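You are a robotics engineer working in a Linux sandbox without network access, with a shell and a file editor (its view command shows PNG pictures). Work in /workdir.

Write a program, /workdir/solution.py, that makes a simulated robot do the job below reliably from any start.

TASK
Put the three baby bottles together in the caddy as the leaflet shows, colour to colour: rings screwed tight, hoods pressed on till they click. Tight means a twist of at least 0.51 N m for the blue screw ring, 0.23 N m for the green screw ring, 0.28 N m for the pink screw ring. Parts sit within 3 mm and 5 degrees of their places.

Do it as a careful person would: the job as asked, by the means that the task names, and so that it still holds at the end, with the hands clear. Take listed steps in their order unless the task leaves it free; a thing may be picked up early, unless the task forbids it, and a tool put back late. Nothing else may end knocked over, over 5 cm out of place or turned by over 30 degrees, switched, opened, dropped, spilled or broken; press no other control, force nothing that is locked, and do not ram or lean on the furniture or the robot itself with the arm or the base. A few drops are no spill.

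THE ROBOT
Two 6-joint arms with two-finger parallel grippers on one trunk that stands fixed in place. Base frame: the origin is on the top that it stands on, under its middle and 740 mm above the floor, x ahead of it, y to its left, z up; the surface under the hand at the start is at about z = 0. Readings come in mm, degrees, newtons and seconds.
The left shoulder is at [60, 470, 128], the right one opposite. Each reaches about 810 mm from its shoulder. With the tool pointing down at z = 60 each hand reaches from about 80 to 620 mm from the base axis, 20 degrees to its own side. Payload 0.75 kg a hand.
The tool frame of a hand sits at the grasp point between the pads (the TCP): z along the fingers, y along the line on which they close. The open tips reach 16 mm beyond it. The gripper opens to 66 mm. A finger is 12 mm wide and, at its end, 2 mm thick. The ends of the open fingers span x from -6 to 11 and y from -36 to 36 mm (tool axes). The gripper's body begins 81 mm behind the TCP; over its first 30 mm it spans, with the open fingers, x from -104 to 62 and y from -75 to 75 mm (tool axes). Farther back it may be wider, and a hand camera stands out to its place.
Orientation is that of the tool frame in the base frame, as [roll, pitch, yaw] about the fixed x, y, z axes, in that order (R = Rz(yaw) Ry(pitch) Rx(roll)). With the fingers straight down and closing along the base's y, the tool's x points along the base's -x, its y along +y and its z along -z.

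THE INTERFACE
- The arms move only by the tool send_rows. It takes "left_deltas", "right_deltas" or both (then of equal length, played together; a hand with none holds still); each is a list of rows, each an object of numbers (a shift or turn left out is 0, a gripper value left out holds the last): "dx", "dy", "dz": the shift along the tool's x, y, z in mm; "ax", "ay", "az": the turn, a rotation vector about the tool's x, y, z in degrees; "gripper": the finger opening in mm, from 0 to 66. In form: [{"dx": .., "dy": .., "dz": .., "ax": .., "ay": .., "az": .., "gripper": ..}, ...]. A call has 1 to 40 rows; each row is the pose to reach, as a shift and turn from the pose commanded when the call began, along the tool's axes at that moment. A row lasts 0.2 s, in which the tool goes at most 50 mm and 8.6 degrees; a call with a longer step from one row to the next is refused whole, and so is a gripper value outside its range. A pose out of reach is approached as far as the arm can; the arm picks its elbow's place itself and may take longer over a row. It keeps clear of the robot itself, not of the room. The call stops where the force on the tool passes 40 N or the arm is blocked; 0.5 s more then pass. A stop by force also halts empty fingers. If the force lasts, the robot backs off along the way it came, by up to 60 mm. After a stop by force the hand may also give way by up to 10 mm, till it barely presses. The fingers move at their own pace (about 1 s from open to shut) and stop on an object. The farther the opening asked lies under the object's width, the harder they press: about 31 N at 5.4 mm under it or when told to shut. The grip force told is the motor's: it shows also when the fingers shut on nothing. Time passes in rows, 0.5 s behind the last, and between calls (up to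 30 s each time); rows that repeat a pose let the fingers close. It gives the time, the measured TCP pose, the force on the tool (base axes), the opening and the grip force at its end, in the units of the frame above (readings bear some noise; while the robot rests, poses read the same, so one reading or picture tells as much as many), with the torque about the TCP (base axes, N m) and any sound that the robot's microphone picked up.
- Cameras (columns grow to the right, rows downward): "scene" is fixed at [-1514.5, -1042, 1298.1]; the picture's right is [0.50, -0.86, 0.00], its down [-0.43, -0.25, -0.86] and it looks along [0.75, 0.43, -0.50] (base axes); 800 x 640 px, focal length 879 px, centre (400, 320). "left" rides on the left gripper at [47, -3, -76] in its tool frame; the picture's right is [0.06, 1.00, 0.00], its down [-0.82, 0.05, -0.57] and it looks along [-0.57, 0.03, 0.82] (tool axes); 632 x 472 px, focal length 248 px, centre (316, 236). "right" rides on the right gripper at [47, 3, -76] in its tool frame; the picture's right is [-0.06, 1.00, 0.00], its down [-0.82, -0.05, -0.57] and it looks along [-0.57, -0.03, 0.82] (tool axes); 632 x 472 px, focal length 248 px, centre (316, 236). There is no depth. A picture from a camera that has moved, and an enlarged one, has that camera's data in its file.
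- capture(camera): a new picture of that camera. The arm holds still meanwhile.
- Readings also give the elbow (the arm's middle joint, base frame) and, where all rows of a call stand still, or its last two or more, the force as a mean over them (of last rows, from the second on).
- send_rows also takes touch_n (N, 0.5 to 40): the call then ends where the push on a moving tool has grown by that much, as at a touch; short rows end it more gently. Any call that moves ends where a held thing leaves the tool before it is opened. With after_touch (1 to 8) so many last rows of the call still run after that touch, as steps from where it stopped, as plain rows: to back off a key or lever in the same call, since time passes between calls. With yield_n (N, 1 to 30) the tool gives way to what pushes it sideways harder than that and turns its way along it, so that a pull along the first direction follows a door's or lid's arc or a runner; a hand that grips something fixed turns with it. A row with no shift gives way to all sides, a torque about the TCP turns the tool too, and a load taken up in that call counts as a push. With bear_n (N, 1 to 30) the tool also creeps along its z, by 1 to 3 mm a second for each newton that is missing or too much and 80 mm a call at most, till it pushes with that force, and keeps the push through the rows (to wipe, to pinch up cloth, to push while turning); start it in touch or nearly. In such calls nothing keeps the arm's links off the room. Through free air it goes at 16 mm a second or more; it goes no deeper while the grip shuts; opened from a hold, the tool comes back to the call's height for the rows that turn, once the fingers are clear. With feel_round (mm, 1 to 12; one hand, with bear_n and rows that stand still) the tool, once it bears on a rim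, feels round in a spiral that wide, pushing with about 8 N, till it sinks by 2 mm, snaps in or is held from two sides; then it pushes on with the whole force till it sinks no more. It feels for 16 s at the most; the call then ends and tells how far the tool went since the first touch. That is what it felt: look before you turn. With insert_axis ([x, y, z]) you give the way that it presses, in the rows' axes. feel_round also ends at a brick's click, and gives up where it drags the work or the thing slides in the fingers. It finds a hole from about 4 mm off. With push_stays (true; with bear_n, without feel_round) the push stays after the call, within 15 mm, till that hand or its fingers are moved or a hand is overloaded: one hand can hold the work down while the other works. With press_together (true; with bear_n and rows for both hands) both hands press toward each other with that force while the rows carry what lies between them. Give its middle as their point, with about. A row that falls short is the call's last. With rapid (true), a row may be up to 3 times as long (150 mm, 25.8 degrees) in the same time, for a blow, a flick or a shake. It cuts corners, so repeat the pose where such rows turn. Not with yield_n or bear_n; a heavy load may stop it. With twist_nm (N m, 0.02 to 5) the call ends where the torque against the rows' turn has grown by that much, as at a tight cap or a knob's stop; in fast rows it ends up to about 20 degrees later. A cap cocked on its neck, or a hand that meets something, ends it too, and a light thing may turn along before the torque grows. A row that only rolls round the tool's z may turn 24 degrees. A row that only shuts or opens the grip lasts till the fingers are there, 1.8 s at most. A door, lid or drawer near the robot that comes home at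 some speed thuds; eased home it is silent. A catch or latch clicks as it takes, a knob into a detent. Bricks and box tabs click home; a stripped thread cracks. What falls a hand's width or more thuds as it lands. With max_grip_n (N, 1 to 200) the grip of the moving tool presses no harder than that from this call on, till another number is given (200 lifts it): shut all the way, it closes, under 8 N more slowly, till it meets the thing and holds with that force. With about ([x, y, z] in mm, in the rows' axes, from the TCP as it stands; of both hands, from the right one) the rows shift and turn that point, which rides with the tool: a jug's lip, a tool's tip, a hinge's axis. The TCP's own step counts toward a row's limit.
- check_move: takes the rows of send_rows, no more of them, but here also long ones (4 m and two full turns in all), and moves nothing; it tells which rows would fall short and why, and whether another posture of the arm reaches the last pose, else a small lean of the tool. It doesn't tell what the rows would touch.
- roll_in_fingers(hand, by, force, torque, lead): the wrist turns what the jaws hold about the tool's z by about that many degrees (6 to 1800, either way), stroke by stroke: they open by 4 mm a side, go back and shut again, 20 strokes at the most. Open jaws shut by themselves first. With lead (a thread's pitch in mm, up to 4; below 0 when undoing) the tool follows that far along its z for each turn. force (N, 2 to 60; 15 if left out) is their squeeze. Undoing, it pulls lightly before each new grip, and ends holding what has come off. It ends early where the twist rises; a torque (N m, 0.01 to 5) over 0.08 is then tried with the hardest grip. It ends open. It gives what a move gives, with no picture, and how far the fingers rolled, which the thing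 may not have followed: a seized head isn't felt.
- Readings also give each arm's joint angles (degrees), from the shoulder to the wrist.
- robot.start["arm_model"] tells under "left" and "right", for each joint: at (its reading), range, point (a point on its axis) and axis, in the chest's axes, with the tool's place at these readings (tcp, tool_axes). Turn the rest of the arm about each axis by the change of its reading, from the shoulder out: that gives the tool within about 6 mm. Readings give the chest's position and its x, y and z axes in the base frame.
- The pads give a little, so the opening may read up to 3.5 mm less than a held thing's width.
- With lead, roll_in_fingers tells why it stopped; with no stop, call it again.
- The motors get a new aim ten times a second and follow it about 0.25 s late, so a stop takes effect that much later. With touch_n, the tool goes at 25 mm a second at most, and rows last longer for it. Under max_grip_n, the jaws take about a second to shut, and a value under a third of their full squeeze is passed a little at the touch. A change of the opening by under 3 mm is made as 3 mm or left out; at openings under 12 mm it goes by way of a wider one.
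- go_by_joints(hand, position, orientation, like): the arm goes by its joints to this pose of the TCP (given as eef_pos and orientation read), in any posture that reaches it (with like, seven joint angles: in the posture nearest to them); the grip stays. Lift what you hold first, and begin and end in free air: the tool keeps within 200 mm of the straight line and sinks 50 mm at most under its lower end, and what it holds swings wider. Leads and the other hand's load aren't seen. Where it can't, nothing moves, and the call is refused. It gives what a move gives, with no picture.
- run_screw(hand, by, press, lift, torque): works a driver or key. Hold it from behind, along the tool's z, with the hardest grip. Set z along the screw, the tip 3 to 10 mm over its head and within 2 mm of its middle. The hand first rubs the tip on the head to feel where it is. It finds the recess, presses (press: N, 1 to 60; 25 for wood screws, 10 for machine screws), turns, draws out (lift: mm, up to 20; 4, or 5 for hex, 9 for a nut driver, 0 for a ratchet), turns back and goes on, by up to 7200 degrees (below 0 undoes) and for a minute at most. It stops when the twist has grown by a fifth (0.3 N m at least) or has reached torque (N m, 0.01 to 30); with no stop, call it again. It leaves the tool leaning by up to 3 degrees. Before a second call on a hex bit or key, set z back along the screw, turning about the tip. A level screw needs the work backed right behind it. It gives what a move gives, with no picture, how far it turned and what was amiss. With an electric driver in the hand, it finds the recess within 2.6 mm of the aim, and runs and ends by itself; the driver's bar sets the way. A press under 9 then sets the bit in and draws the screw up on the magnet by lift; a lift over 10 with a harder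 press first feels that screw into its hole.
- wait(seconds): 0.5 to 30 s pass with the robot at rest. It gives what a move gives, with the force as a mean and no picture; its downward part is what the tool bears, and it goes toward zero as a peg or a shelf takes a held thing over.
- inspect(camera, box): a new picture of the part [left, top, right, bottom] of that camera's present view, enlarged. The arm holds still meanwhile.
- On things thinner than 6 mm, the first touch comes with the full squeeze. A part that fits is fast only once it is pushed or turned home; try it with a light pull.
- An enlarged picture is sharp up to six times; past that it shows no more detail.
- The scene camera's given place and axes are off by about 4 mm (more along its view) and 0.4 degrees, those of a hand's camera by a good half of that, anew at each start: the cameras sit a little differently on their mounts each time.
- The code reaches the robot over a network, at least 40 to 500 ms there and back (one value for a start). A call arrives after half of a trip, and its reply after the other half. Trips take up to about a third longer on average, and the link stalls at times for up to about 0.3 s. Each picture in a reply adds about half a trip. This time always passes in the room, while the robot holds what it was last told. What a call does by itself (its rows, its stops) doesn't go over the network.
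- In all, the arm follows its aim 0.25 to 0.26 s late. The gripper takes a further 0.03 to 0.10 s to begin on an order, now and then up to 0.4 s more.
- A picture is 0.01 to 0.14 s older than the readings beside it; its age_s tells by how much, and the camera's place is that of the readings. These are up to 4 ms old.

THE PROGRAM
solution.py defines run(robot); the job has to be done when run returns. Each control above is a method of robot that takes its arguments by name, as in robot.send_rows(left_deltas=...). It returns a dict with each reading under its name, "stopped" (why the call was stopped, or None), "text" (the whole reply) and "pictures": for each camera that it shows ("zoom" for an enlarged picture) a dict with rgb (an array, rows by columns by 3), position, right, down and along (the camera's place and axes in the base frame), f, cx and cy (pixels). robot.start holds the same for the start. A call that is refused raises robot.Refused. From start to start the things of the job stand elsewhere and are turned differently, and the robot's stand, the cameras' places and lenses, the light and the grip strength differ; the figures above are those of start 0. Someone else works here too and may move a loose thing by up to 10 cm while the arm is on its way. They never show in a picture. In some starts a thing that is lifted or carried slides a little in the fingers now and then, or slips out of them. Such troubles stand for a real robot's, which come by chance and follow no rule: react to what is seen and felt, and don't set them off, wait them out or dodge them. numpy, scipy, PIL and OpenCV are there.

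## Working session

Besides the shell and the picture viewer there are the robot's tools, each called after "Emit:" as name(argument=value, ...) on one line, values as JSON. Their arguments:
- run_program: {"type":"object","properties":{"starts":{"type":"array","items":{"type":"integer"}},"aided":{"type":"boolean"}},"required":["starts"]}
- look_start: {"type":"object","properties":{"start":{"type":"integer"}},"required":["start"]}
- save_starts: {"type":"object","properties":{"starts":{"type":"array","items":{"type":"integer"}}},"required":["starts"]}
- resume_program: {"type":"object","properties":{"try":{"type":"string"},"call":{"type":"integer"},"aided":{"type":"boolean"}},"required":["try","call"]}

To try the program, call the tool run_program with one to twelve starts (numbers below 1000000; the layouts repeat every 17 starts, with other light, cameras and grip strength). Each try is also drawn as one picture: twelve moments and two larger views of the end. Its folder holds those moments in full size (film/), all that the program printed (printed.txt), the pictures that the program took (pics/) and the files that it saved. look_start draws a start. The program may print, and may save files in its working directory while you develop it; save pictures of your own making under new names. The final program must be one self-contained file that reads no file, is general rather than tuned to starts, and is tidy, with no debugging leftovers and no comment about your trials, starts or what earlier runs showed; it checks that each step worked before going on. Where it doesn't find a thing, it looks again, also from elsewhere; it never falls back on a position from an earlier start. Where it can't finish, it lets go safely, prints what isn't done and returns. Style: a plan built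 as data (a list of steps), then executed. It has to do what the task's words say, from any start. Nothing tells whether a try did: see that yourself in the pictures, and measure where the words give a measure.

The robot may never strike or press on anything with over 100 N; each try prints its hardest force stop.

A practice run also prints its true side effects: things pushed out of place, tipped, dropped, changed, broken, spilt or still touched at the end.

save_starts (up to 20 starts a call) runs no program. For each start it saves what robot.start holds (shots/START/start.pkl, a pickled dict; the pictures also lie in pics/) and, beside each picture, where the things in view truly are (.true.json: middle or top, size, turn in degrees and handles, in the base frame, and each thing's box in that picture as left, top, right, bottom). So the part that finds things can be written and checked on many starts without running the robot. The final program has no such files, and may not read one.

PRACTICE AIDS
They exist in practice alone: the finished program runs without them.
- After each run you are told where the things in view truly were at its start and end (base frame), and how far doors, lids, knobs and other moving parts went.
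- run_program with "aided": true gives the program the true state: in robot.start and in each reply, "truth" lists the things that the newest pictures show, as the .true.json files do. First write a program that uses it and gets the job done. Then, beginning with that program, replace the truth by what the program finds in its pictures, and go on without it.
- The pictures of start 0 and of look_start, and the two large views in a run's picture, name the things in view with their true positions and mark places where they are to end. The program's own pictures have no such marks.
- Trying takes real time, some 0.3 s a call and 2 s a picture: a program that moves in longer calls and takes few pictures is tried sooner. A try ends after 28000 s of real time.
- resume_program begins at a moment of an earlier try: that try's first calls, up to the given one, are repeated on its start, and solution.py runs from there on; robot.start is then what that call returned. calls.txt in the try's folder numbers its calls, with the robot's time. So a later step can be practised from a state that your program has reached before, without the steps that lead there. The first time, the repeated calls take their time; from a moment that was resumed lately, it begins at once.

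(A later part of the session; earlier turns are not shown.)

```bash
cd /workdir; cat src/f_job.py src/g_plan.py
```

```text
# ---------------------------------------------------------------- the job

PINCH = np.array([2.5, 0.0, 8.0])       # the middle of the pads, in the tool frame
YAWS = np.arange(0.0, 360, 10)
LEANS = (0, 10, 20, 30, 40, -10, -20, -30)
BACK = 65.0                             # how far from a part the hand stops to look at it

# Where a part is pinched, how hard (N), the opening that shows it is held, the handiest lean,
# and the height of its underside above the bottle's once it is in place.
Handling = namedtuple("Handling", "pinch squeeze gaps lean seat")
HANDLING = {
    "bottle": Handling(68, 200, (44, 53), 20, 0),
    "teat": Handling(13, 12, (18, 36), 10, 103),
    "ring": Handling(11.5, 200, (42, 53), 0, 101),
    "hood": Handling(14, 200, (38, 54), 10, 99),
}
THREAD_LEAD, THREAD_DEPTH = 4.0, 6.0


def grasp(thing, yaw, lean):
    """The tool pose that pinches a part; yaw and lean count from the part's axis."""
    R = swing(UP, thing.axis) @ pointing(yaw, lean)
    return thing.at(HANDLING[thing.kind].pinch) - R @ PINCH, R


def in_tool(thing, p, R):
    return thing.moved(-R.T @ p, R.T)


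def backed(p, R, distance):
    return p - distance * R[..., 2], R


class Job:
    def __init__(self, robot):
        self.robot = robot
        self.arms = [Arm(robot, "left"), Arm(robot, "right")]
        self.room = Room(self.arms)
        self.stacks = {}        # for each colour its cup and what stands in it, from the bottom up

    # -- looking

    def capture(self, arm):
        return Picture(arm, self.robot.capture(camera=arm.name)["pictures"][arm.name])

    def look(self, arm):
        picture = self.capture(arm)
        picture.classify()
        return picture

    def park(self, arm):
        posture = view_posture(arm, VIEWS[-1])
        if norm(arm.q - posture) > 5:
            self.room.travel(arm, posture)

    def go(self, arm, posture):
        self.park(self.room.other(arm))
        self.room.travel(arm, posture)

    def look_around(self):
        pictures = []
        for arm in sorted(self.arms, key=lambda arm: -arm.q[0]):
            for view in VIEWS:
                self.go(arm, view_posture(arm, view))
                pictures.append(self.capture(arm))
        survey(self.room, pictures)
        self.stacks = {t.colour: [t] for t in self.room.things if t.kind == "cup"}

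    def look_at(self, arm, point, distance):
        """A slanting picture of a point, from the nearest posture that has room."""
        R = pointing(YAWS[:, None], np.array([0, 10, 20, 30]))
        p = point - R @ (arm.mount[0] + distance * arm.mount[1][:, 2])
        way = np.nan_to_num(norm(arm.solve(p, R) - arm.q), nan=999)
        ease = self.room.ease(arm, [(p, R)])
        best = np.unravel_index(np.argmax(ease - 0.1 * way), ease.shape)
        if ease[best] < CRAMPED:
            raise Trouble(f"the {arm.name} hand finds no place to look from")
        self.go(arm, arm.solve(p[best], R[best]))
        return self.look(arm)

    def locate(self, picture, things, held=()):
        """Set the place of a part or a stack by a picture; give how far it was off."""
        fit = picture.fit(things, self.room.standing(*things) + list(held), give=(6, 6, 0.5))
        if not fit.good:
            things[0].lost = True
            raise Trouble(f"the {things[0]} is not where it was")
        shift = (fit.thing.base - things[0].base) * [1, 1, 0]
        for thing in things:
            thing.base = thing.base + shift
        return norm(shift)

    def see_load(self, arm, picture):
        """Measure how the part sits in the fingers."""
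        fit = picture.fit([arm.in_hand.moved(*picture.tool)], give=(3, 0.7, 3), sway=(1.5, 5, 1.5),
                          frame=picture.tool[1])
        if not fit.good:
            raise Trouble(f"the {arm.load} is not seen in the fingers")
        arm.in_hand = in_tool(fit.thing, *picture.tool)
        return fit.thing

    # -- choosing a grasp

    def pick_ease(self, arm, thing, lean):
        pose = grasp(thing, YAWS, lean)
        return np.minimum(self.room.ease(arm, [backed(*pose, BACK), (pose[0] + 35 * UP, pose[1])],
                                         skip=[thing]), self.room.ease(arm, [pose], skip=[thing]))

    def place_poses(self, goal, under, in_hand, yaw, lean):
        """Tool poses that hold a part at its goal, and over it."""
        R = pointing(yaw, lean) @ swing(in_hand.axis, pointing(0, lean).T @ UP)
        p = goal.base - R @ in_hand.base
        return (p, R), (p + (max([t.at(t.height)[2] for t in under] + [0]) + 20 - goal.base[2]) * UP, R)

    def place_ease(self, arm, thing, goal, under, lean, in_hand=None):
        in_hand = in_hand or in_tool(goal, *grasp(goal, 0, lean))
        down, over = self.place_poses(goal, under, in_hand, YAWS, lean)
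        return np.minimum(self.room.ease(arm, [over], skip=[thing, *under], held=in_hand),
                          self.room.ease(arm, [down, backed(*down, 45)], skip=[thing, *under]))

    def peeking(self, arm, under, p, R):
        """A posture near that pose from which the camera sees past the load onto its goal."""
        shifts = np.mgrid[-40:61:20, -60:61:30, 4:55:25].reshape(3, -1).T
        ahead = unit(np.cross(R[:, 1], UP))
        spots = p + shifts @ [ahead, np.cross(UP, ahead), UP]
        Rs = np.broadcast_to(R, (len(spots), 3, 3))
        ease = self.room.ease(arm, [(spots, Rs), ((spots + p) / 2, Rs)], skip=under, held=arm.in_hand)
        cost = 0.004 * norm(shifts) + 0.03 * np.maximum(12 - ease, 0)
        best, score = p, -np.inf
        for i in np.argsort(cost):
            if under and ease[i] > CRAMPED and 0.8 - cost[i] > score:
                others = self.room.standing(*under) + [arm.in_hand.moved(spots[i], R)]
                seen = min(View(arm, arm.solve(spots[i], R)).share_seen(under, others), 0.8)
                if seen - cost[i] > score:
                    best, score = spots[i], seen - cost[i]
        return arm.solve(best, R)

    def best_yaw(self, arm, ease, poses):
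        """Of the yaws with the most room, one that the arm gets to without much turning."""
        way = np.nan_to_num(norm(arm.solve(*poses) - arm.q), nan=999)
        around = np.minimum(np.roll(ease, 1), np.roll(ease, -1)).clip(0)
        best = np.argmax(ease + 0.2 * around - 0.02 * way)
        if ease[best] < CRAMPED:
            raise Trouble(f"the {arm.name} hand has no room there")
        return YAWS[best]

    def choose_carry(self, thing, goal, under):
        """The arm and lean with the most room at both ends, or None."""
        options = []
        for index, arm in enumerate(self.arms):
            for lean in LEANS:
                start = self.pick_ease(arm, thing, lean).max()
                end = self.place_ease(arm, thing, goal, under, lean).max() if start > CRAMPED else 0
                if end > CRAMPED:
                    reach = max(norm(t.base - arm.shoulder) for t in (thing, goal))
                    options.append((min(start, end) + 0.3 * (start + end) - 0.01 * reach
                                    - 0.25 * abs(lean - HANDLING[thing.kind].lean), index, lean))
        return options and (self.arms[max(options)[1]], max(options)[2])

    def choose_relay(self, thing, goal, under):
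        """A free spot to stand the part on, from which it can be taken to its goal."""
        spots = np.insert(np.mgrid[150:500:30, -450:451:30].reshape(2, -1).T, 2, 0, 1).astype(float)
        free = np.min([norm((spots - t.middle)[:, :2]) - t.radius for t in self.room.standing(thing)], 0)
        detour = norm(spots - thing.base) + norm(spots - goal.base) + abs(spots[:, 1])
        for spot in spots[free > 65][np.argsort((detour - 4 * free.clip(0, 110))[free > 65])][:25]:
            stand = Thing(thing.kind, thing.colour, spot)
            carry = self.choose_carry(thing, stand, [])
            if carry and self.choose_carry(stand, goal, under):
                return stand, carry
        raise Trouble(f"no hand can take the {thing} to its place")

    # -- picking and placing

    def pick(self, arm, thing, lean):
        for _ in range(3):
            yaw = self.best_yaw(arm, self.pick_ease(arm, thing, lean), grasp(thing, YAWS, lean))
            self.go(arm, arm.solve(*backed(*grasp(thing, yaw, lean), BACK)))
            if self.locate(self.look(arm), [thing]) < 10:
                break
        p, R = grasp(thing, yaw, lean)
        arm.line(*backed(p, R, BACK - 10))
        arm.line(*backed(p, R, 8))
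        arm.settle(p, R, 1.2, 1.5)
        pose = arm.pose()
        arm.grip(0, HANDLING[thing.kind].squeeze)
        arm.load, arm.lean = thing, lean
        held = in_tool(thing, *pose)
        arm.in_hand = held.moved([0, -held.at(HANDLING[thing.kind].pinch)[1], 0])
        self.check_hold(arm)
        arm.line(p + 35 * UP, R, 10)

    def check_hold(self, arm):
        low, high = HANDLING[arm.load.kind].gaps
        if not low < arm.gap < high:
            raise Trouble(f"the {arm.load} is not in the fingers")

    def place(self, arm, goal, under):
        thing, lean = arm.load, arm.lean
        for _ in range(3):
            ease = self.place_ease(arm, thing, goal, under, lean, arm.in_hand)
            yaw = self.best_yaw(arm, ease, self.place_poses(goal, under, arm.in_hand, YAWS, lean)[1])
            self.go(arm, self.peeking(arm, under, *self.place_poses(goal, under, arm.in_hand, yaw, lean)[1]))
            self.check_hold(arm)
            picture, axis = self.look(arm), arm.in_hand.axis
            held = self.see_load(arm, picture)
            off = self.locate(picture, under, [held]) if under else 0
            if under:
                goal.base[:2] = under[-1].base[:2]
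            if off < 10 and angle_between(axis, arm.in_hand.axis) < 10:
                break
        (p, R), over = self.place_poses(goal, under, arm.in_hand, yaw, lean)
        arm.line(*over)
        arm.settle(over[0] - 12 * UP, R, 0.7, 3)
        arm.line(p - 3 * UP, R, 6)
        if thing.kind == "hood" and under:
            self.press_till_click(arm, p, R)
        high = arm.pose()[0][2] - p[2]
        if high > 5:
            raise Trouble(f"the {thing} stays {high:.0f} mm above its place")
        arm.relax()
        arm.grip(OPEN)
        arm.load = arm.in_hand = None
        thing.put(goal)
        arm.line(*backed(*arm.pose(), 45))

    def press_till_click(self, arm, p, R):
        for force in range(8, 37, 4):
            if "snap" in arm.heard:
                return
            arm.bear([arm.solve(p, R)] * 2, -force * UP)
        if "snap" not in arm.heard:
            raise Trouble("the hood does not click")

    def top_offset(self, arm, stack):
        """By a slanting picture: how far the stack's top part is off its place, and how tilted."""
        *under, top = stack
        picture = self.look_at(arm, stack[1].at(100 if len(stack) > 2 else 60), 185)
        self.locate(picture, stack)
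        fit = picture.fit([top], self.room.standing(top), give=(1, 1, 4), sway=(3, 3, 0))
        if not fit.good:
            raise Trouble(f"the {top} is not seen in its place")
        return fit.thing.middle - top.middle, fit.thing.tilt

    def put(self, kind, colour):
        stack = self.stacks[colour]
        used = [t for parts in self.stacks.values() for t in parts]
        choice = [t for t in self.room.things if t.kind == kind and t.colour in (colour, "cream") and t not in used]
        thing = min(choice, key=lambda t: norm(t.base - stack[0].base))
        goal = Thing(kind, thing.colour, [*stack[-1].base[:2], PLATE_TOP + HANDLING[kind].seat])
        carry = self.choose_carry(thing, goal, stack)
        if not carry:
            stand, (arm, lean) = self.choose_relay(thing, goal, stack)
            self.pick(arm, thing, lean)
            self.place(arm, stand, [])
            carry = self.choose_carry(thing, goal, stack)
        arm, lean = carry
        self.pick(arm, thing, lean)
        self.place(arm, goal, stack)
        stack.append(thing)
        self.top_offset(arm, stack)

    # -- screwing a ring tight

    def choose_strokes(self, stack):
        """Arm, lean, the yaws of a clockwise stroke, and the yaw and direction for the last twist."""
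        ring, options = stack[-1], []
        middle = self.stacks["green"][0].base
        ways = [unit(self.stacks[c][0].base - middle) for c in ("blue", "pink") if c != ring.colour]
        for arm in self.arms:
            for lean in LEANS:
                pose = grasp(ring, YAWS, lean)
                free = self.room.ease(arm, [pose, backed(*pose, BACK)], skip=stack)
                for way in ways:
                    leant = ring.moved(0, turn(11 * np.cross(UP, way)), stack[1].base)
                    ease = np.minimum(free, self.room.ease(arm, [grasp(leant, YAWS, lean)], skip=stack))
                    ease = np.min([np.roll(ease, k) for k in range(4)], 0)
                    best = np.argmax(ease)
                    if ease[best] > 0:
                        after, before = (np.argmin(np.roll(free, -best)[order] > CRAMPED)
                                         for order in (slice(None), slice(None, None, -1)))
                        stroke = YAWS[best] + 10 * np.arange(max(after - 1, 0), -max(before, 3) - 1, -1)
                        score = min(ease[best], 12) + min(len(stroke), 18) / 3 - 0.4 * abs(lean) - norm(
                            ring.base - arm.shoulder) / 100
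                        options.append((score, (arm, lean, stroke, YAWS[best], way)))
        if not options:
            raise Trouble(f"no hand has room to turn the {ring}")
        return max(options, key=lambda option: option[0])[1]

    def take_ring(self, arm, ring, yaw, lean):
        arm.settle(*grasp(ring, yaw, lean), 1.5, 1.5)
        arm.grip(0)
        low, high = HANDLING["ring"].gaps
        if not low < arm.gap < high:
            raise Trouble(f"the {ring} is not in the fingers")
        arm.relax()

    def twisted(self, arm, start, foot, tilt, twists):
        """Postures of a hand that began at start, turned about a bottle that leans by tilt."""
        R = tilt @ spin(2, -np.asarray(twists, float))
        return arm.solve(foot + R @ (start[0] - foot), R @ start[1])

    def run_down(self, arm, stack, lean, stroke):
        """Turn the ring down its thread, pressing so that the bottle doesn't turn along."""
        ring, floor = stack[-1], PLATE_TOP + HANDLING["ring"].seat - THREAD_DEPTH
        left = 360 * (ring.base[2] - floor) / THREAD_LEAD + 70
        while left > 0:
            self.take_ring(arm, ring, stroke[0], lean)
            by = min(left, stroke[0] - stroke[-1])
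            twists = np.linspace(0, by, int(by / 7) + 2)
            path = self.twisted(arm, arm.pose(), ring.base, np.eye(3), twists)
            arm.bear([path[0], *path], -14 * UP)
            arm.relax()
            arm.grip(OPEN - 4)
            left -= by
            ring.base[2] = max(floor, ring.base[2] - by * THREAD_LEAD / 360)
            yaws = stroke[0] - twists[::-1]
            if left > 0:
                arm.follow(arm.solve(*grasp(ring, yaws, lean)))
        return yaws[0]

    def wrench(self, arm, stack, yaw, lean, way):
        """Lean the bottle until it jams in its cup, then twist the ring; give the torque reached."""
        ring, foot = stack[-1], stack[1].base
        wanted = 1.15 * TIGHT_NM[ring.colour] + 0.14
        self.take_ring(arm, ring, yaw, lean)
        start, tilt = arm.pose(), turn(7 * np.cross(UP, way))
        side, twist, torque = 17 * wanted, 0.0, 0.0
        arm.bear([arm.q] * 2, -15 * UP)
        while torque < wanted and twist < 30:
            push = side * way - min(2.8 * side, 30) * UP
            arm.bear(self.twisted(arm, start, foot, tilt, [twist] * 4), push)
            last, torque = torque, arm.torque @ tilt @ UP
            if twist > 4 and torque < last + 0.04:
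                side = min(side + 1.5, 15)
            twist += np.clip((wanted - torque) / 0.08, 1.5, 4)
        twist = -turn_of(tilt.T @ arm.pose()[1] @ start[1].T)[2]
        upright = self.twisted(arm, (start[0] - 2 * UP, start[1]), foot, np.eye(3), [twist] * 2)
        arm.bear(upright, -12 * UP)
        arm.relax()
        arm.grip(OPEN - 4)
        return torque >= wanted

    def tighten(self, kind, colour):
        stack = self.stacks[colour]
        ring = stack[-1]
        for _ in range(3):
            arm, lean, stroke, yaw, way = self.choose_strokes(stack)
            self.go(arm, arm.solve(*backed(*grasp(ring, stroke[0], lean), BACK)))
            if self.locate(self.look(arm), stack) < 10:
                break
        arm.line(*backed(*grasp(ring, stroke[0], lean), 8))
        now = self.run_down(arm, stack, lean, stroke)
        arm.follow(arm.solve(*grasp(ring, np.linspace(now, yaw, int(abs(yaw - now) / 7) + 2), lean)))
        tight = self.wrench(arm, stack, yaw, lean, way)
        arm.line(*backed(*arm.pose(), 45))
        self.top_offset(arm, stack)


# ---------------------------------------------------------------- the plan

PLAN = ([("put", "bottle", colour) for colour in COLOURS]
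        + [("put", "teat", colour) for colour in COLOURS]
        + [(action, "ring", colour) for colour in COLOURS for action in ("put", "tighten")]
        + [("put", "hood", colour) for colour in COLOURS])
```

```bash
cd /workdir; cat src/c_room.py src/d_vision.py
```

```text
# ---------------------------------------------------------------- room to move

MAST_BALLS = np.array([(0, 0, 0, 52), (0, 0, 45, 48)]
                      + [(-0.33 * h, 0, 90 + h, 42) for h in range(0, 400, 50)], float)
ROOMY, CRAMPED = 20.0, 3.0      # free distances that leave nothing to wish, and that just do
LEAFLET_WIDTH, LEAFLET_HEIGHT, LEAFLET_SLOPE = 420.0, 265.0, 0.5


def box_distance(*beyond):
    """Signed distance to a box, from how far a point lies beyond each pair of its faces."""
    beyond = np.stack(np.broadcast_arrays(*beyond))
    return np.sqrt(np.sum(np.maximum(beyond, 0) ** 2, 0)) + np.minimum(beyond.max(0), 0)


class Room:
    """What is known to stand on the table, and ways for the arms between it."""

    def __init__(self, arms):
        self.arms = arms
        self.things = []
        self.floor = 115.0      # until the table has been seen, keep above all that may be on it
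        self.leaflet = np.array([450.0, 0, 0]), heading(0)   # middle of its foot line, way into it
        self.random = np.random.default_rng(0)

    def other(self, arm):
        return self.arms[self.arms[0] is arm]

    def standing(self, *but):
        return [t for t in self.things if t not in but and t not in [arm.load for arm in self.arms]]

    def clearance(self, arm, q, gap=OPEN, skip=(), partner=None, held=None):
        """Least free distance for each posture; below zero where it can't be taken."""
        q = np.atleast_2d(q)
        valid = ((q >= JOINT_LOW) & (q <= JOINT_HIGH)).all(1)
        out = np.full(len(q), -99.0)
        for part in np.array_split(np.flatnonzero(valid), valid.sum() // 200 + 1):
            if len(part):
                out[part] = self.free_distance(arm, q[part], gap, skip, partner, held)
        return out

    def free_distance(self, arm, q, gap, skip, partner, held):
        centres, radii = arm.balls(q, gap)
        p, R = arm.pose(q)
        if held:
            spots = held.at(np.linspace(0.15, 0.85, 3)[:, None] * held.height)
            centres = np.concatenate([p[:, None] + spots @ np.swapaxes(R, 1, 2), centres], 1)
            radii = np.r_[[held.radius + 2] * 3, radii]
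        posts = np.array([post for t in self.standing(*skip) for post in t.posts()]
                         + [(*self.other(arm).shoulder[:2], 95, 170)])
        hand = slice(None, -10)
        x, y, z = (centres[..., i, None] for i in range(3))
        free = [box_distance(np.hypot(x - posts[:, 0], y - posts[:, 1]) - posts[:, 2],
                             z - posts[:, 3]).min(2) - radii]
        free.append(centres[:, hand, 2] - radii[hand] - self.floor)
        balls = MAST_BALLS if partner is None else np.vstack([MAST_BALLS, np.column_stack(partner)])
        free.append((norm(centres[:, :, None] - balls[:, :3]) - balls[:, 3]).min(2) - radii)
        free.append(box_distance(norm(centres[:, hand, :2] - arm.shoulder[:2]) - 62,
                                 centres[:, hand, 2] - 175) - radii[hand])
        foot, inward = self.leaflet
        depth, height = (centres - foot) @ inward, centres[..., 2]
        free.append(box_distance(
            (LEAFLET_SLOPE * height - depth) / np.hypot(1, LEAFLET_SLOPE), depth - 200,
            abs((centres - foot) @ np.cross(UP, inward)) - LEAFLET_WIDTH / 2,
            height - LEAFLET_HEIGHT) - radii - 4)
        return np.concatenate(free, 1).min(1)

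    def ease(self, arm, poses, **how):
        """For arrays of tool poses to be taken in turn: the least room, to things or joint limits."""
        least = ROOMY
        for p, R in poses:
            q = arm.solve(p, R).reshape(-1, 6)
            slack = np.nan_to_num(np.minimum(q - JOINT_LOW, JOINT_HIGH - q), nan=-99) * [6, 3, 3, 2, 3, 2]
            room = np.minimum(self.clearance(arm, q, **how), slack.min(1))
            least = np.minimum(least, room.reshape(p.shape[:-1]))
        return least

    def routes(self, arm, goal, margin=22.0):
        """Ways from the present posture to the goal, as lists of postures, the shortest first."""
        other = self.other(arm)
        partner = other.balls(other.q, OPEN)
        free = lambda q: self.clearance(arm, np.clip(q, JOINT_LOW, JOINT_HIGH), arm.gap,
                                        partner=partner, held=arm.in_hand)
        ends = np.array([arm.q, goal])
        end_free = free(ends)
        weights = np.array([8, 7, 5, 3, 3, 1.5])

        def passable(a, b):
            q = np.linspace(a, b, int(norm((b - a) * weights) / 18) + 2)
            away = norm((q[:, None] - ends) * weights)
            return (free(q) >= np.minimum((end_free - 3 + 0.15 * away).min(1), margin)).all()

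        if passable(*ends):
            yield [goal]
        p, R = arm.pose(ends)
        raised = [arm.solve(p + h * UP, R) for h in (30, 70, 120, 180)]
        mix = self.random.random((400, 1))
        loose = ends[0] + mix * (ends[1] - ends[0]) + self.random.random((400, 1)) * (
            self.random.normal(size=(400, 6)) * [25, 15, 15, 20, 15, 20] - [8, 25, 0, 0, 0, 0])
        vias = np.vstack(raised + [loose])
        vias = np.clip(vias[np.isfinite(vias).all(1)], JOINT_LOW + 1, JOINT_HIGH - 1)
        vias = vias[free(vias) > margin + 5]
        legs = norm((vias[:, None] - ends) * weights)
        first = [i for i in np.argsort(legs[:, 0])[:70] if passable(ends[0], vias[i])]
        last = [i for i in np.argsort(legs[:, 1])[:70] if passable(vias[i], ends[1])]
        length = lambda i, j: legs[i, 0] + norm((vias[i] - vias[j]) * weights) + legs[j, 1]
        for i, j in sorted(((i, j) for i in first for j in last), key=lambda ij: length(*ij))[:400]:
            if passable(vias[i], vias[j]):
                yield [vias[i], vias[j], goal]

    def travel(self, arm, goal):
        """Take the arm to a posture through free air."""
        arm.fall_in_step()
        for count, route in enumerate(self.routes(arm, goal)):
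            if arm.allowed(route):
                path = []
                for a, b in zip([arm.q, *route], route):
                    path += arm.subdivide([a, b], 30 if arm.load else 40, 7.5) + [b]
                return arm.follow(path[:-1])
            if count > 5:
                break
        raise Trouble(f"no free way for the {arm.name} arm")


# ---------------------------------------------------------------- pictures

# A finger as the hand's camera sees it, from the upper corner of its tip on; y counts from the pad.
FINGER_OUTLINE = np.array([(8.2, 0.2, 16), (-2, 0, 15), (-25, 5.5, -56), (-60, 25, -70), (-60, 300, -70),
                           (20, 300, -37), (20, 20, -37)])


CUBE = np.vstack([np.eye(3), -np.eye(3)]) * 1.4


def on_table(spot):
    return (spot[..., 0] > 0) & (spot[..., 0] < 680) & (abs(spot[..., 1]) < 720)


def ramp(x, zero, one):
    return np.clip((x - zero) / (one - zero), 0, 1)


class View:
    """What a hand's camera takes in at a posture."""

    def __init__(self, arm, q):
        self.arm, self.q, self.gap = arm, q, arm.gap
        self.focal, self.centre = arm.focal, arm.centre
        self.place()

    def place(self):
        self.tool = self.arm.pose(self.q)
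        self.eye, self.axes = self.arm.camera(*self.tool)
        self.hidden = np.zeros(self.arm.pixels, np.float32)
        for side in (-1, 1):
            corners = (FINGER_OUTLINE + [0, self.gap / 2, 0]) * [1, side, 1]
            pixels = self.project(self.tool[0] + corners @ self.tool[1].T)
            cv2.fillPoly(self.hidden, [pixels.astype(np.int32)], 1)
        self.hidden = cv2.dilate(self.hidden, np.ones((7, 7)))
        self.hidden[[0, -1]] = self.hidden[:, [0, -1]] = 1

    def project(self, points):
        d = (points - self.eye) @ self.axes
        return self.centre + self.focal * d[..., :2] / np.maximum(d[..., 2:], 1)

    def rays(self, pixels):
        return unit(np.insert((pixels - self.centre) / self.focal, 2, 1, -1) @ self.axes.T)

    def ground(self, pixels, z=0.0):
        rays = self.rays(pixels)
        return self.eye + rays * (z - self.eye[2]) / np.minimum(rays[..., 2:], -1e-3)

    @staticmethod
    def sample(image, pixels):
        at = (pixels - 0.5).astype(np.float32).reshape(len(pixels), -1, 2)
        values = cv2.remap(image, at, None, cv2.INTER_LINEAR, borderMode=cv2.BORDER_REPLICATE)
        return values.reshape(pixels.shape[:-1] + image.shape[2:])

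    def contour(self, things, others=()):
        """The outline points that show: in space, in the picture, their normals and thing.

        Last comes the share of the outline that they are."""
        parts, whole = [], 0
        for index, thing in enumerate(things):
            points, outward = thing.outline(self.eye, 1.2 * norm(thing.middle - self.eye) / 200 + 0.6)
            rays, far = unit(points - self.eye), norm(points - self.eye)
            keep = np.ones(len(points), bool)
            for mate in things:
                if mate is not thing:
                    keep &= ~mate.hides(self.eye, unit(points + 0.5 * outward - self.eye))
            whole += keep.sum()
            for other in others:
                keep &= ~other.hides(self.eye, rays, far - 2)
            pixels = self.project(points)
            keep &= (rays @ self.axes[:, 2] > 0.3) & (abs(pixels - self.centre) < self.centre - 3).all(1)
            tangent = unit(self.project(points + 0.1 * np.cross(outward, rays)) - pixels)
            normals = tangent[:, ::-1] * [-1, 1]
            normals *= np.sign(np.sum(normals * (self.project(points + 0.1 * outward) - pixels), 1))[:, None]
            parts.append([a[keep] for a in (points, pixels, normals, np.full(len(keep), index))])
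        return *map(np.concatenate, zip(*parts)), max(whole, 1)

    def share_seen(self, things, others):
        _, pixels, _, _, whole = self.contour(things, others)
        return (self.sample(self.hidden, pixels) == 0).sum() / whole if len(pixels) else 0.0


class Picture(View):
    """A hand camera's picture, with maps of how much each pixel looks like each colour."""

    def __init__(self, arm, data):
        axes = np.array([data[key] for key in ("right", "down", "along")]).T
        R = turn(turn_of(axes)) @ arm.drawn_mount[1].T
        super().__init__(arm, arm.unchain(data["position"] - R @ arm.drawn_mount[0], R))
        self.rgb = np.asarray(data["rgb"], np.float32)
        self.tone = np.sqrt(cv2.GaussianBlur(self.rgb, (0, 0), 0.7))

    def tints(self):
        """Each pixel's colour relative to the table's, which undoes the light and the cast."""
        r, g, b = np.moveaxis(np.log((self.tone ** 2 + 8) / (self.arm.wood + 8), dtype=np.float32), -1, 0)
        cool = 0.86 * (b - g) - 0.51 * (r - g)      # from the table's colour to white and on to blue
        rosy = 0.86 * (r - g) + 0.51 * (b - g)      # from green to pink
        return cool / self.arm.vividness, rosy / self.arm.vividness, (r + g) / 2

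    def classify(self):
        cool, rosy, light = self.tints()
        lit = ramp(light + 0.5 * np.maximum(cool - 0.5, 0) + abs(rosy), -1.2, -0.8)
        self.maps = {
            "pink": lit * ramp(rosy, 0.12, 0.28) * ramp(cool + 0.3 * rosy, -0.05, 0.1),
            "green": lit * ramp(rosy, -0.1, -0.25) * ramp(cool + 0.3 * rosy, 0.5, 0.4),
            "blue": lit * ramp(cool - 0.2 * np.maximum(light, -0.3), 0.44, 0.56)
            * ramp(abs(rosy + 0.3 * cool - 0.15), 0.45, 0.3),
            "wood": ramp(cool, 0.3, 0.2) * ramp(abs(rosy), 0.2, 0.12) * ramp(light, -0.9, -0.6),
            "light": light,
        }
        self.shades = {     # these rise by one or more from outside a part of that colour to inside
            "pink": 6 * np.clip(rosy, 0.04, 0.7) * lit,
            "green": 6 * np.clip(-rosy, 0.02, 0.7) * lit,
            "blue": (3 * np.clip(cool, 0, 0.9) + self.maps["blue"]) * lit,
            "cream": 5 * np.minimum(cool, 0.4) + 2.5 * light - 10 * np.maximum(abs(rosy + 0.04) - 0.08, 0),
        }

    def steps(self, things, owner, pixels, normals, span):
        """How well the picture at each place looks like the edge of its thing, from -1 to 1."""
        out = np.zeros(pixels.shape[:-1])
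        inner, outer = (pixels + side * span * normals[:, None] for side in (-1, 1))
        for index in set(owner):
            mine, tint = owner == index, self.shades[things[index].colour]
            out[mine] = np.clip(self.sample(tint, inner[mine]) - self.sample(tint, outer[mine]), -1, 1)
        return out

    def contrast(self, pixels, normals, span):
        inner, outer = (self.sample(self.tone, pixels + side * span * normals[:, None]) for side in (-1, 1))
        return norm(inner - outer)

    def fit(self, things, others=(), give=(10, 10, 1), sway=(0.2, 0.2, 0), frame=np.eye(3)):
        """Shift and turn things as one body until their outline lies on the picture's edges.

        give and sway are the likely shifts along and turns about the frame's axes."""
        pivot = things[0].middle
        basis = np.zeros((6, 6))
        basis[:3, :3], basis[3:, 3:] = frame * give, frame * sway
        x, swell = np.zeros(6), 0.0

        def slopes(points):
            moves = basis[:3].T[:, None] + np.cross(np.radians(basis[3:].T[:, None]), points - pivot)
            return np.moveaxis(self.project(points + 0.01 * moves) - self.project(points), 0, -1) / 0.01

        for stage, reach in enumerate((2.5, 0.7, 4, 3, 2, 2, 2)):
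            moved = [t.moved(basis[:3] @ x, turn(basis[3:] @ x), pivot) for t in things]
            points, pixels, normals, owner, whole = self.contour(moved, others)
            if len(points) < 12:
                return Fit(self, moved, 0.0, 0.0)
            J = slopes(points)
            if stage < 2:       # slide the whole outline over the picture
                to_x = np.linalg.pinv(J.mean(0))
                wide = np.clip(reach * np.linalg.norm(J.mean(0), 2), 3, 70)
                pitch = max(wide / 22, 1)
                shifts = np.mgrid[-wide:wide + 0.1:pitch, -wide:wide + 0.1:pitch].reshape(2, -1).T
                at = pixels[:, None] + shifts
                score = (np.maximum(self.steps(moved, owner, at, normals, 1 + pitch / 2), -0.3)
                         + 0.4 * ramp(self.contrast(at, normals, 0.5 + pitch / 2), 0.3, 1.5))
                clear = 1 - self.sample(self.hidden, at)
                score = np.sum(score * clear, 0) / (0.7 * clear.sum(0) + 0.3 * len(points))
                x = x + to_x @ shifts[np.argmax(score - 0.012 * norm(x + shifts @ to_x.T) ** 2)]
                continue
            along = np.arange(-reach - 0.5, reach + 0.6, 0.5)
            at = pixels[:, None] + along[:, None] * normals[:, None]
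            step, edge = self.steps(moved, owner, at, normals, 2), self.contrast(at, normals, 0.75)
            best = np.argmax((edge * (0.25 + ramp(step, 0, 0.5)))[:, 1:-1], 1) + 1
            before, peak, after = (edge[np.arange(len(best)), best + k] for k in (-1, 0, 1))
            miss = along[best] + np.clip(0.25 * (after - before) / np.maximum(2 * peak - before - after, 1e-3), -0.5, 0.5)
            step = step[np.arange(len(best)), best]
            clear = self.sample(self.hidden, at).max(1) < 0.5
            found = clear * (peak > 0.35) * (peak >= np.maximum(before, after)) * (0.3 + 0.7 * ramp(step, 0.1, 0.4))
            A = np.c_[np.sum(J * normals[..., None], 1), np.full(len(J), 0.4)]
            now, change = np.r_[x, swell], np.r_[np.zeros(6), swell]
            for _ in range(4):
                weight = found / (1 + ((miss - A @ change) / (0.3 * reach)) ** 2) * 100 / whole
                change = np.linalg.solve(A.T * weight @ A + np.eye(7), A.T * weight @ miss - np.r_[x, 0])
            x, swell = x + change[:6], change[6]
        agree = found * (abs(miss - A @ change) < 0.9 + 0.4 * self.focal / norm(points - self.eye))
        moved = [t.moved(basis[:3] @ x, turn(basis[3:] @ x), pivot) for t in things]
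        return Fit(self, moved, agree.sum() / max(clear.sum(), 1), clear.sum() / whole)

    def blobs(self, colour):
        """The pixels of each patch of this colour on the table."""
        tint = self.maps.get(colour)
        if colour == "cream":       # a teat is only a little paler than the wood around it
            tint = self.shades[colour]
            small = np.clip(20 * tint[::2, ::2] + 128, 0, 255).astype(np.uint8)
            usual = cv2.resize(cv2.medianBlur(small, 41), tint.shape[::-1]).astype(np.float32)
            tint = tint - (usual - 128) / 20 - 0.2
        mask = ((tint > 0.5) & (self.hidden == 0)).astype(np.uint8)
        count, labels, stats, centres = cv2.connectedComponentsWithStats(
            cv2.morphologyEx(mask, cv2.MORPH_CLOSE, np.ones((3, 3))))
        for label in np.flatnonzero(stats[1:, cv2.CC_STAT_AREA] >= 25) + 1:
            spot = self.ground(centres[label], 20)
            if on_table(spot) and norm(spot - self.eye) < 750:
                yield labels == label, centres[label] + 0.5

    def overlap(self, thing, patch):
        """Slide a thing over the table onto a patch; give it and how much the two overlap."""
        rows, columns = np.nonzero(patch)
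        own = np.c_[columns, rows] + 0.5
        for _ in range(2):
            corners = self.project(thing.middle + np.hypot(thing.radius, thing.height / 2) * CUBE)
            both = np.clip(np.vstack([corners, own]), 0, 2 * self.centre - 1)
            (left, top), (right, bottom) = both.min(0), both.max(0)
            pixels = np.mgrid[left:right:32j, top:bottom:32j].reshape(2, -1).T
            at = tuple(pixels.astype(int).T[::-1])
            model, real = thing.hides(self.eye, self.rays(pixels)) & (self.hidden[at] == 0), patch[at]
            if not model.any():
                return thing, 0.0
            ends = self.ground(np.array([pixels[model].mean(0), own.mean(0)]), thing.middle[2])
            thing = thing.moved(ends[1] - ends[0])
        return thing, (model & real).sum() / (model | real).sum()

    def sightings(self, colour):
        """Fits of the upright parts of this colour that stand free on the table."""
        for patch, centre in self.blobs(colour):
            guesses = []
            for kind in ["teat"] if colour == "cream" else ["bottle", "ring", "hood", "cup"]:
                thing = Thing(kind, colour, PLATE_TOP * (kind == "cup") * UP)
                guesses.append(self.overlap(thing.moved(self.ground(centre, thing.middle[2]) - thing.middle), patch))
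            fits = []
            for thing, overlap in guesses:
                if overlap > max(0.75 * max(o for _, o in guesses), 0.2 if colour == "cream" else 0.5):
                    fit = self.fit([thing], give=(5, 5, 4))
                    fit.worth = fit.seen * (fit.support - 0.4) * (0.8 if colour == "cream" else overlap)
                    if fit.seen > 0.55 and fit.support > 0.55 and self.plausible(fit.thing):
                        fits.append(fit)
            if fits:
                yield max(fits, key=lambda fit: fit.worth)

    def plausible(self, thing):
        """Whether it has wood around it, unlike a drawing, and a teat no colour in it."""
        _, pixels, normals, _, _ = self.contour([thing])
        if thing.kind == "teat" and any(
                self.sample(self.maps[c], pixels - 2 * normals).mean() > 0.15 for c in COLOURS):
            return False
        return thing.kind == "cup" or self.sample(self.maps["wood"], pixels + 6 * normals).mean() > 0.4


class Fit:
    """Things as a picture shows them: the share of their outline in view, and of that confirmed."""

    def __init__(self, picture, things, support, seen):
        self.picture, self.things, self.thing = picture, things, things[0]
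        self.support, self.seen = support, seen
        self.good = support > 0.45 and seen > 0.2
```

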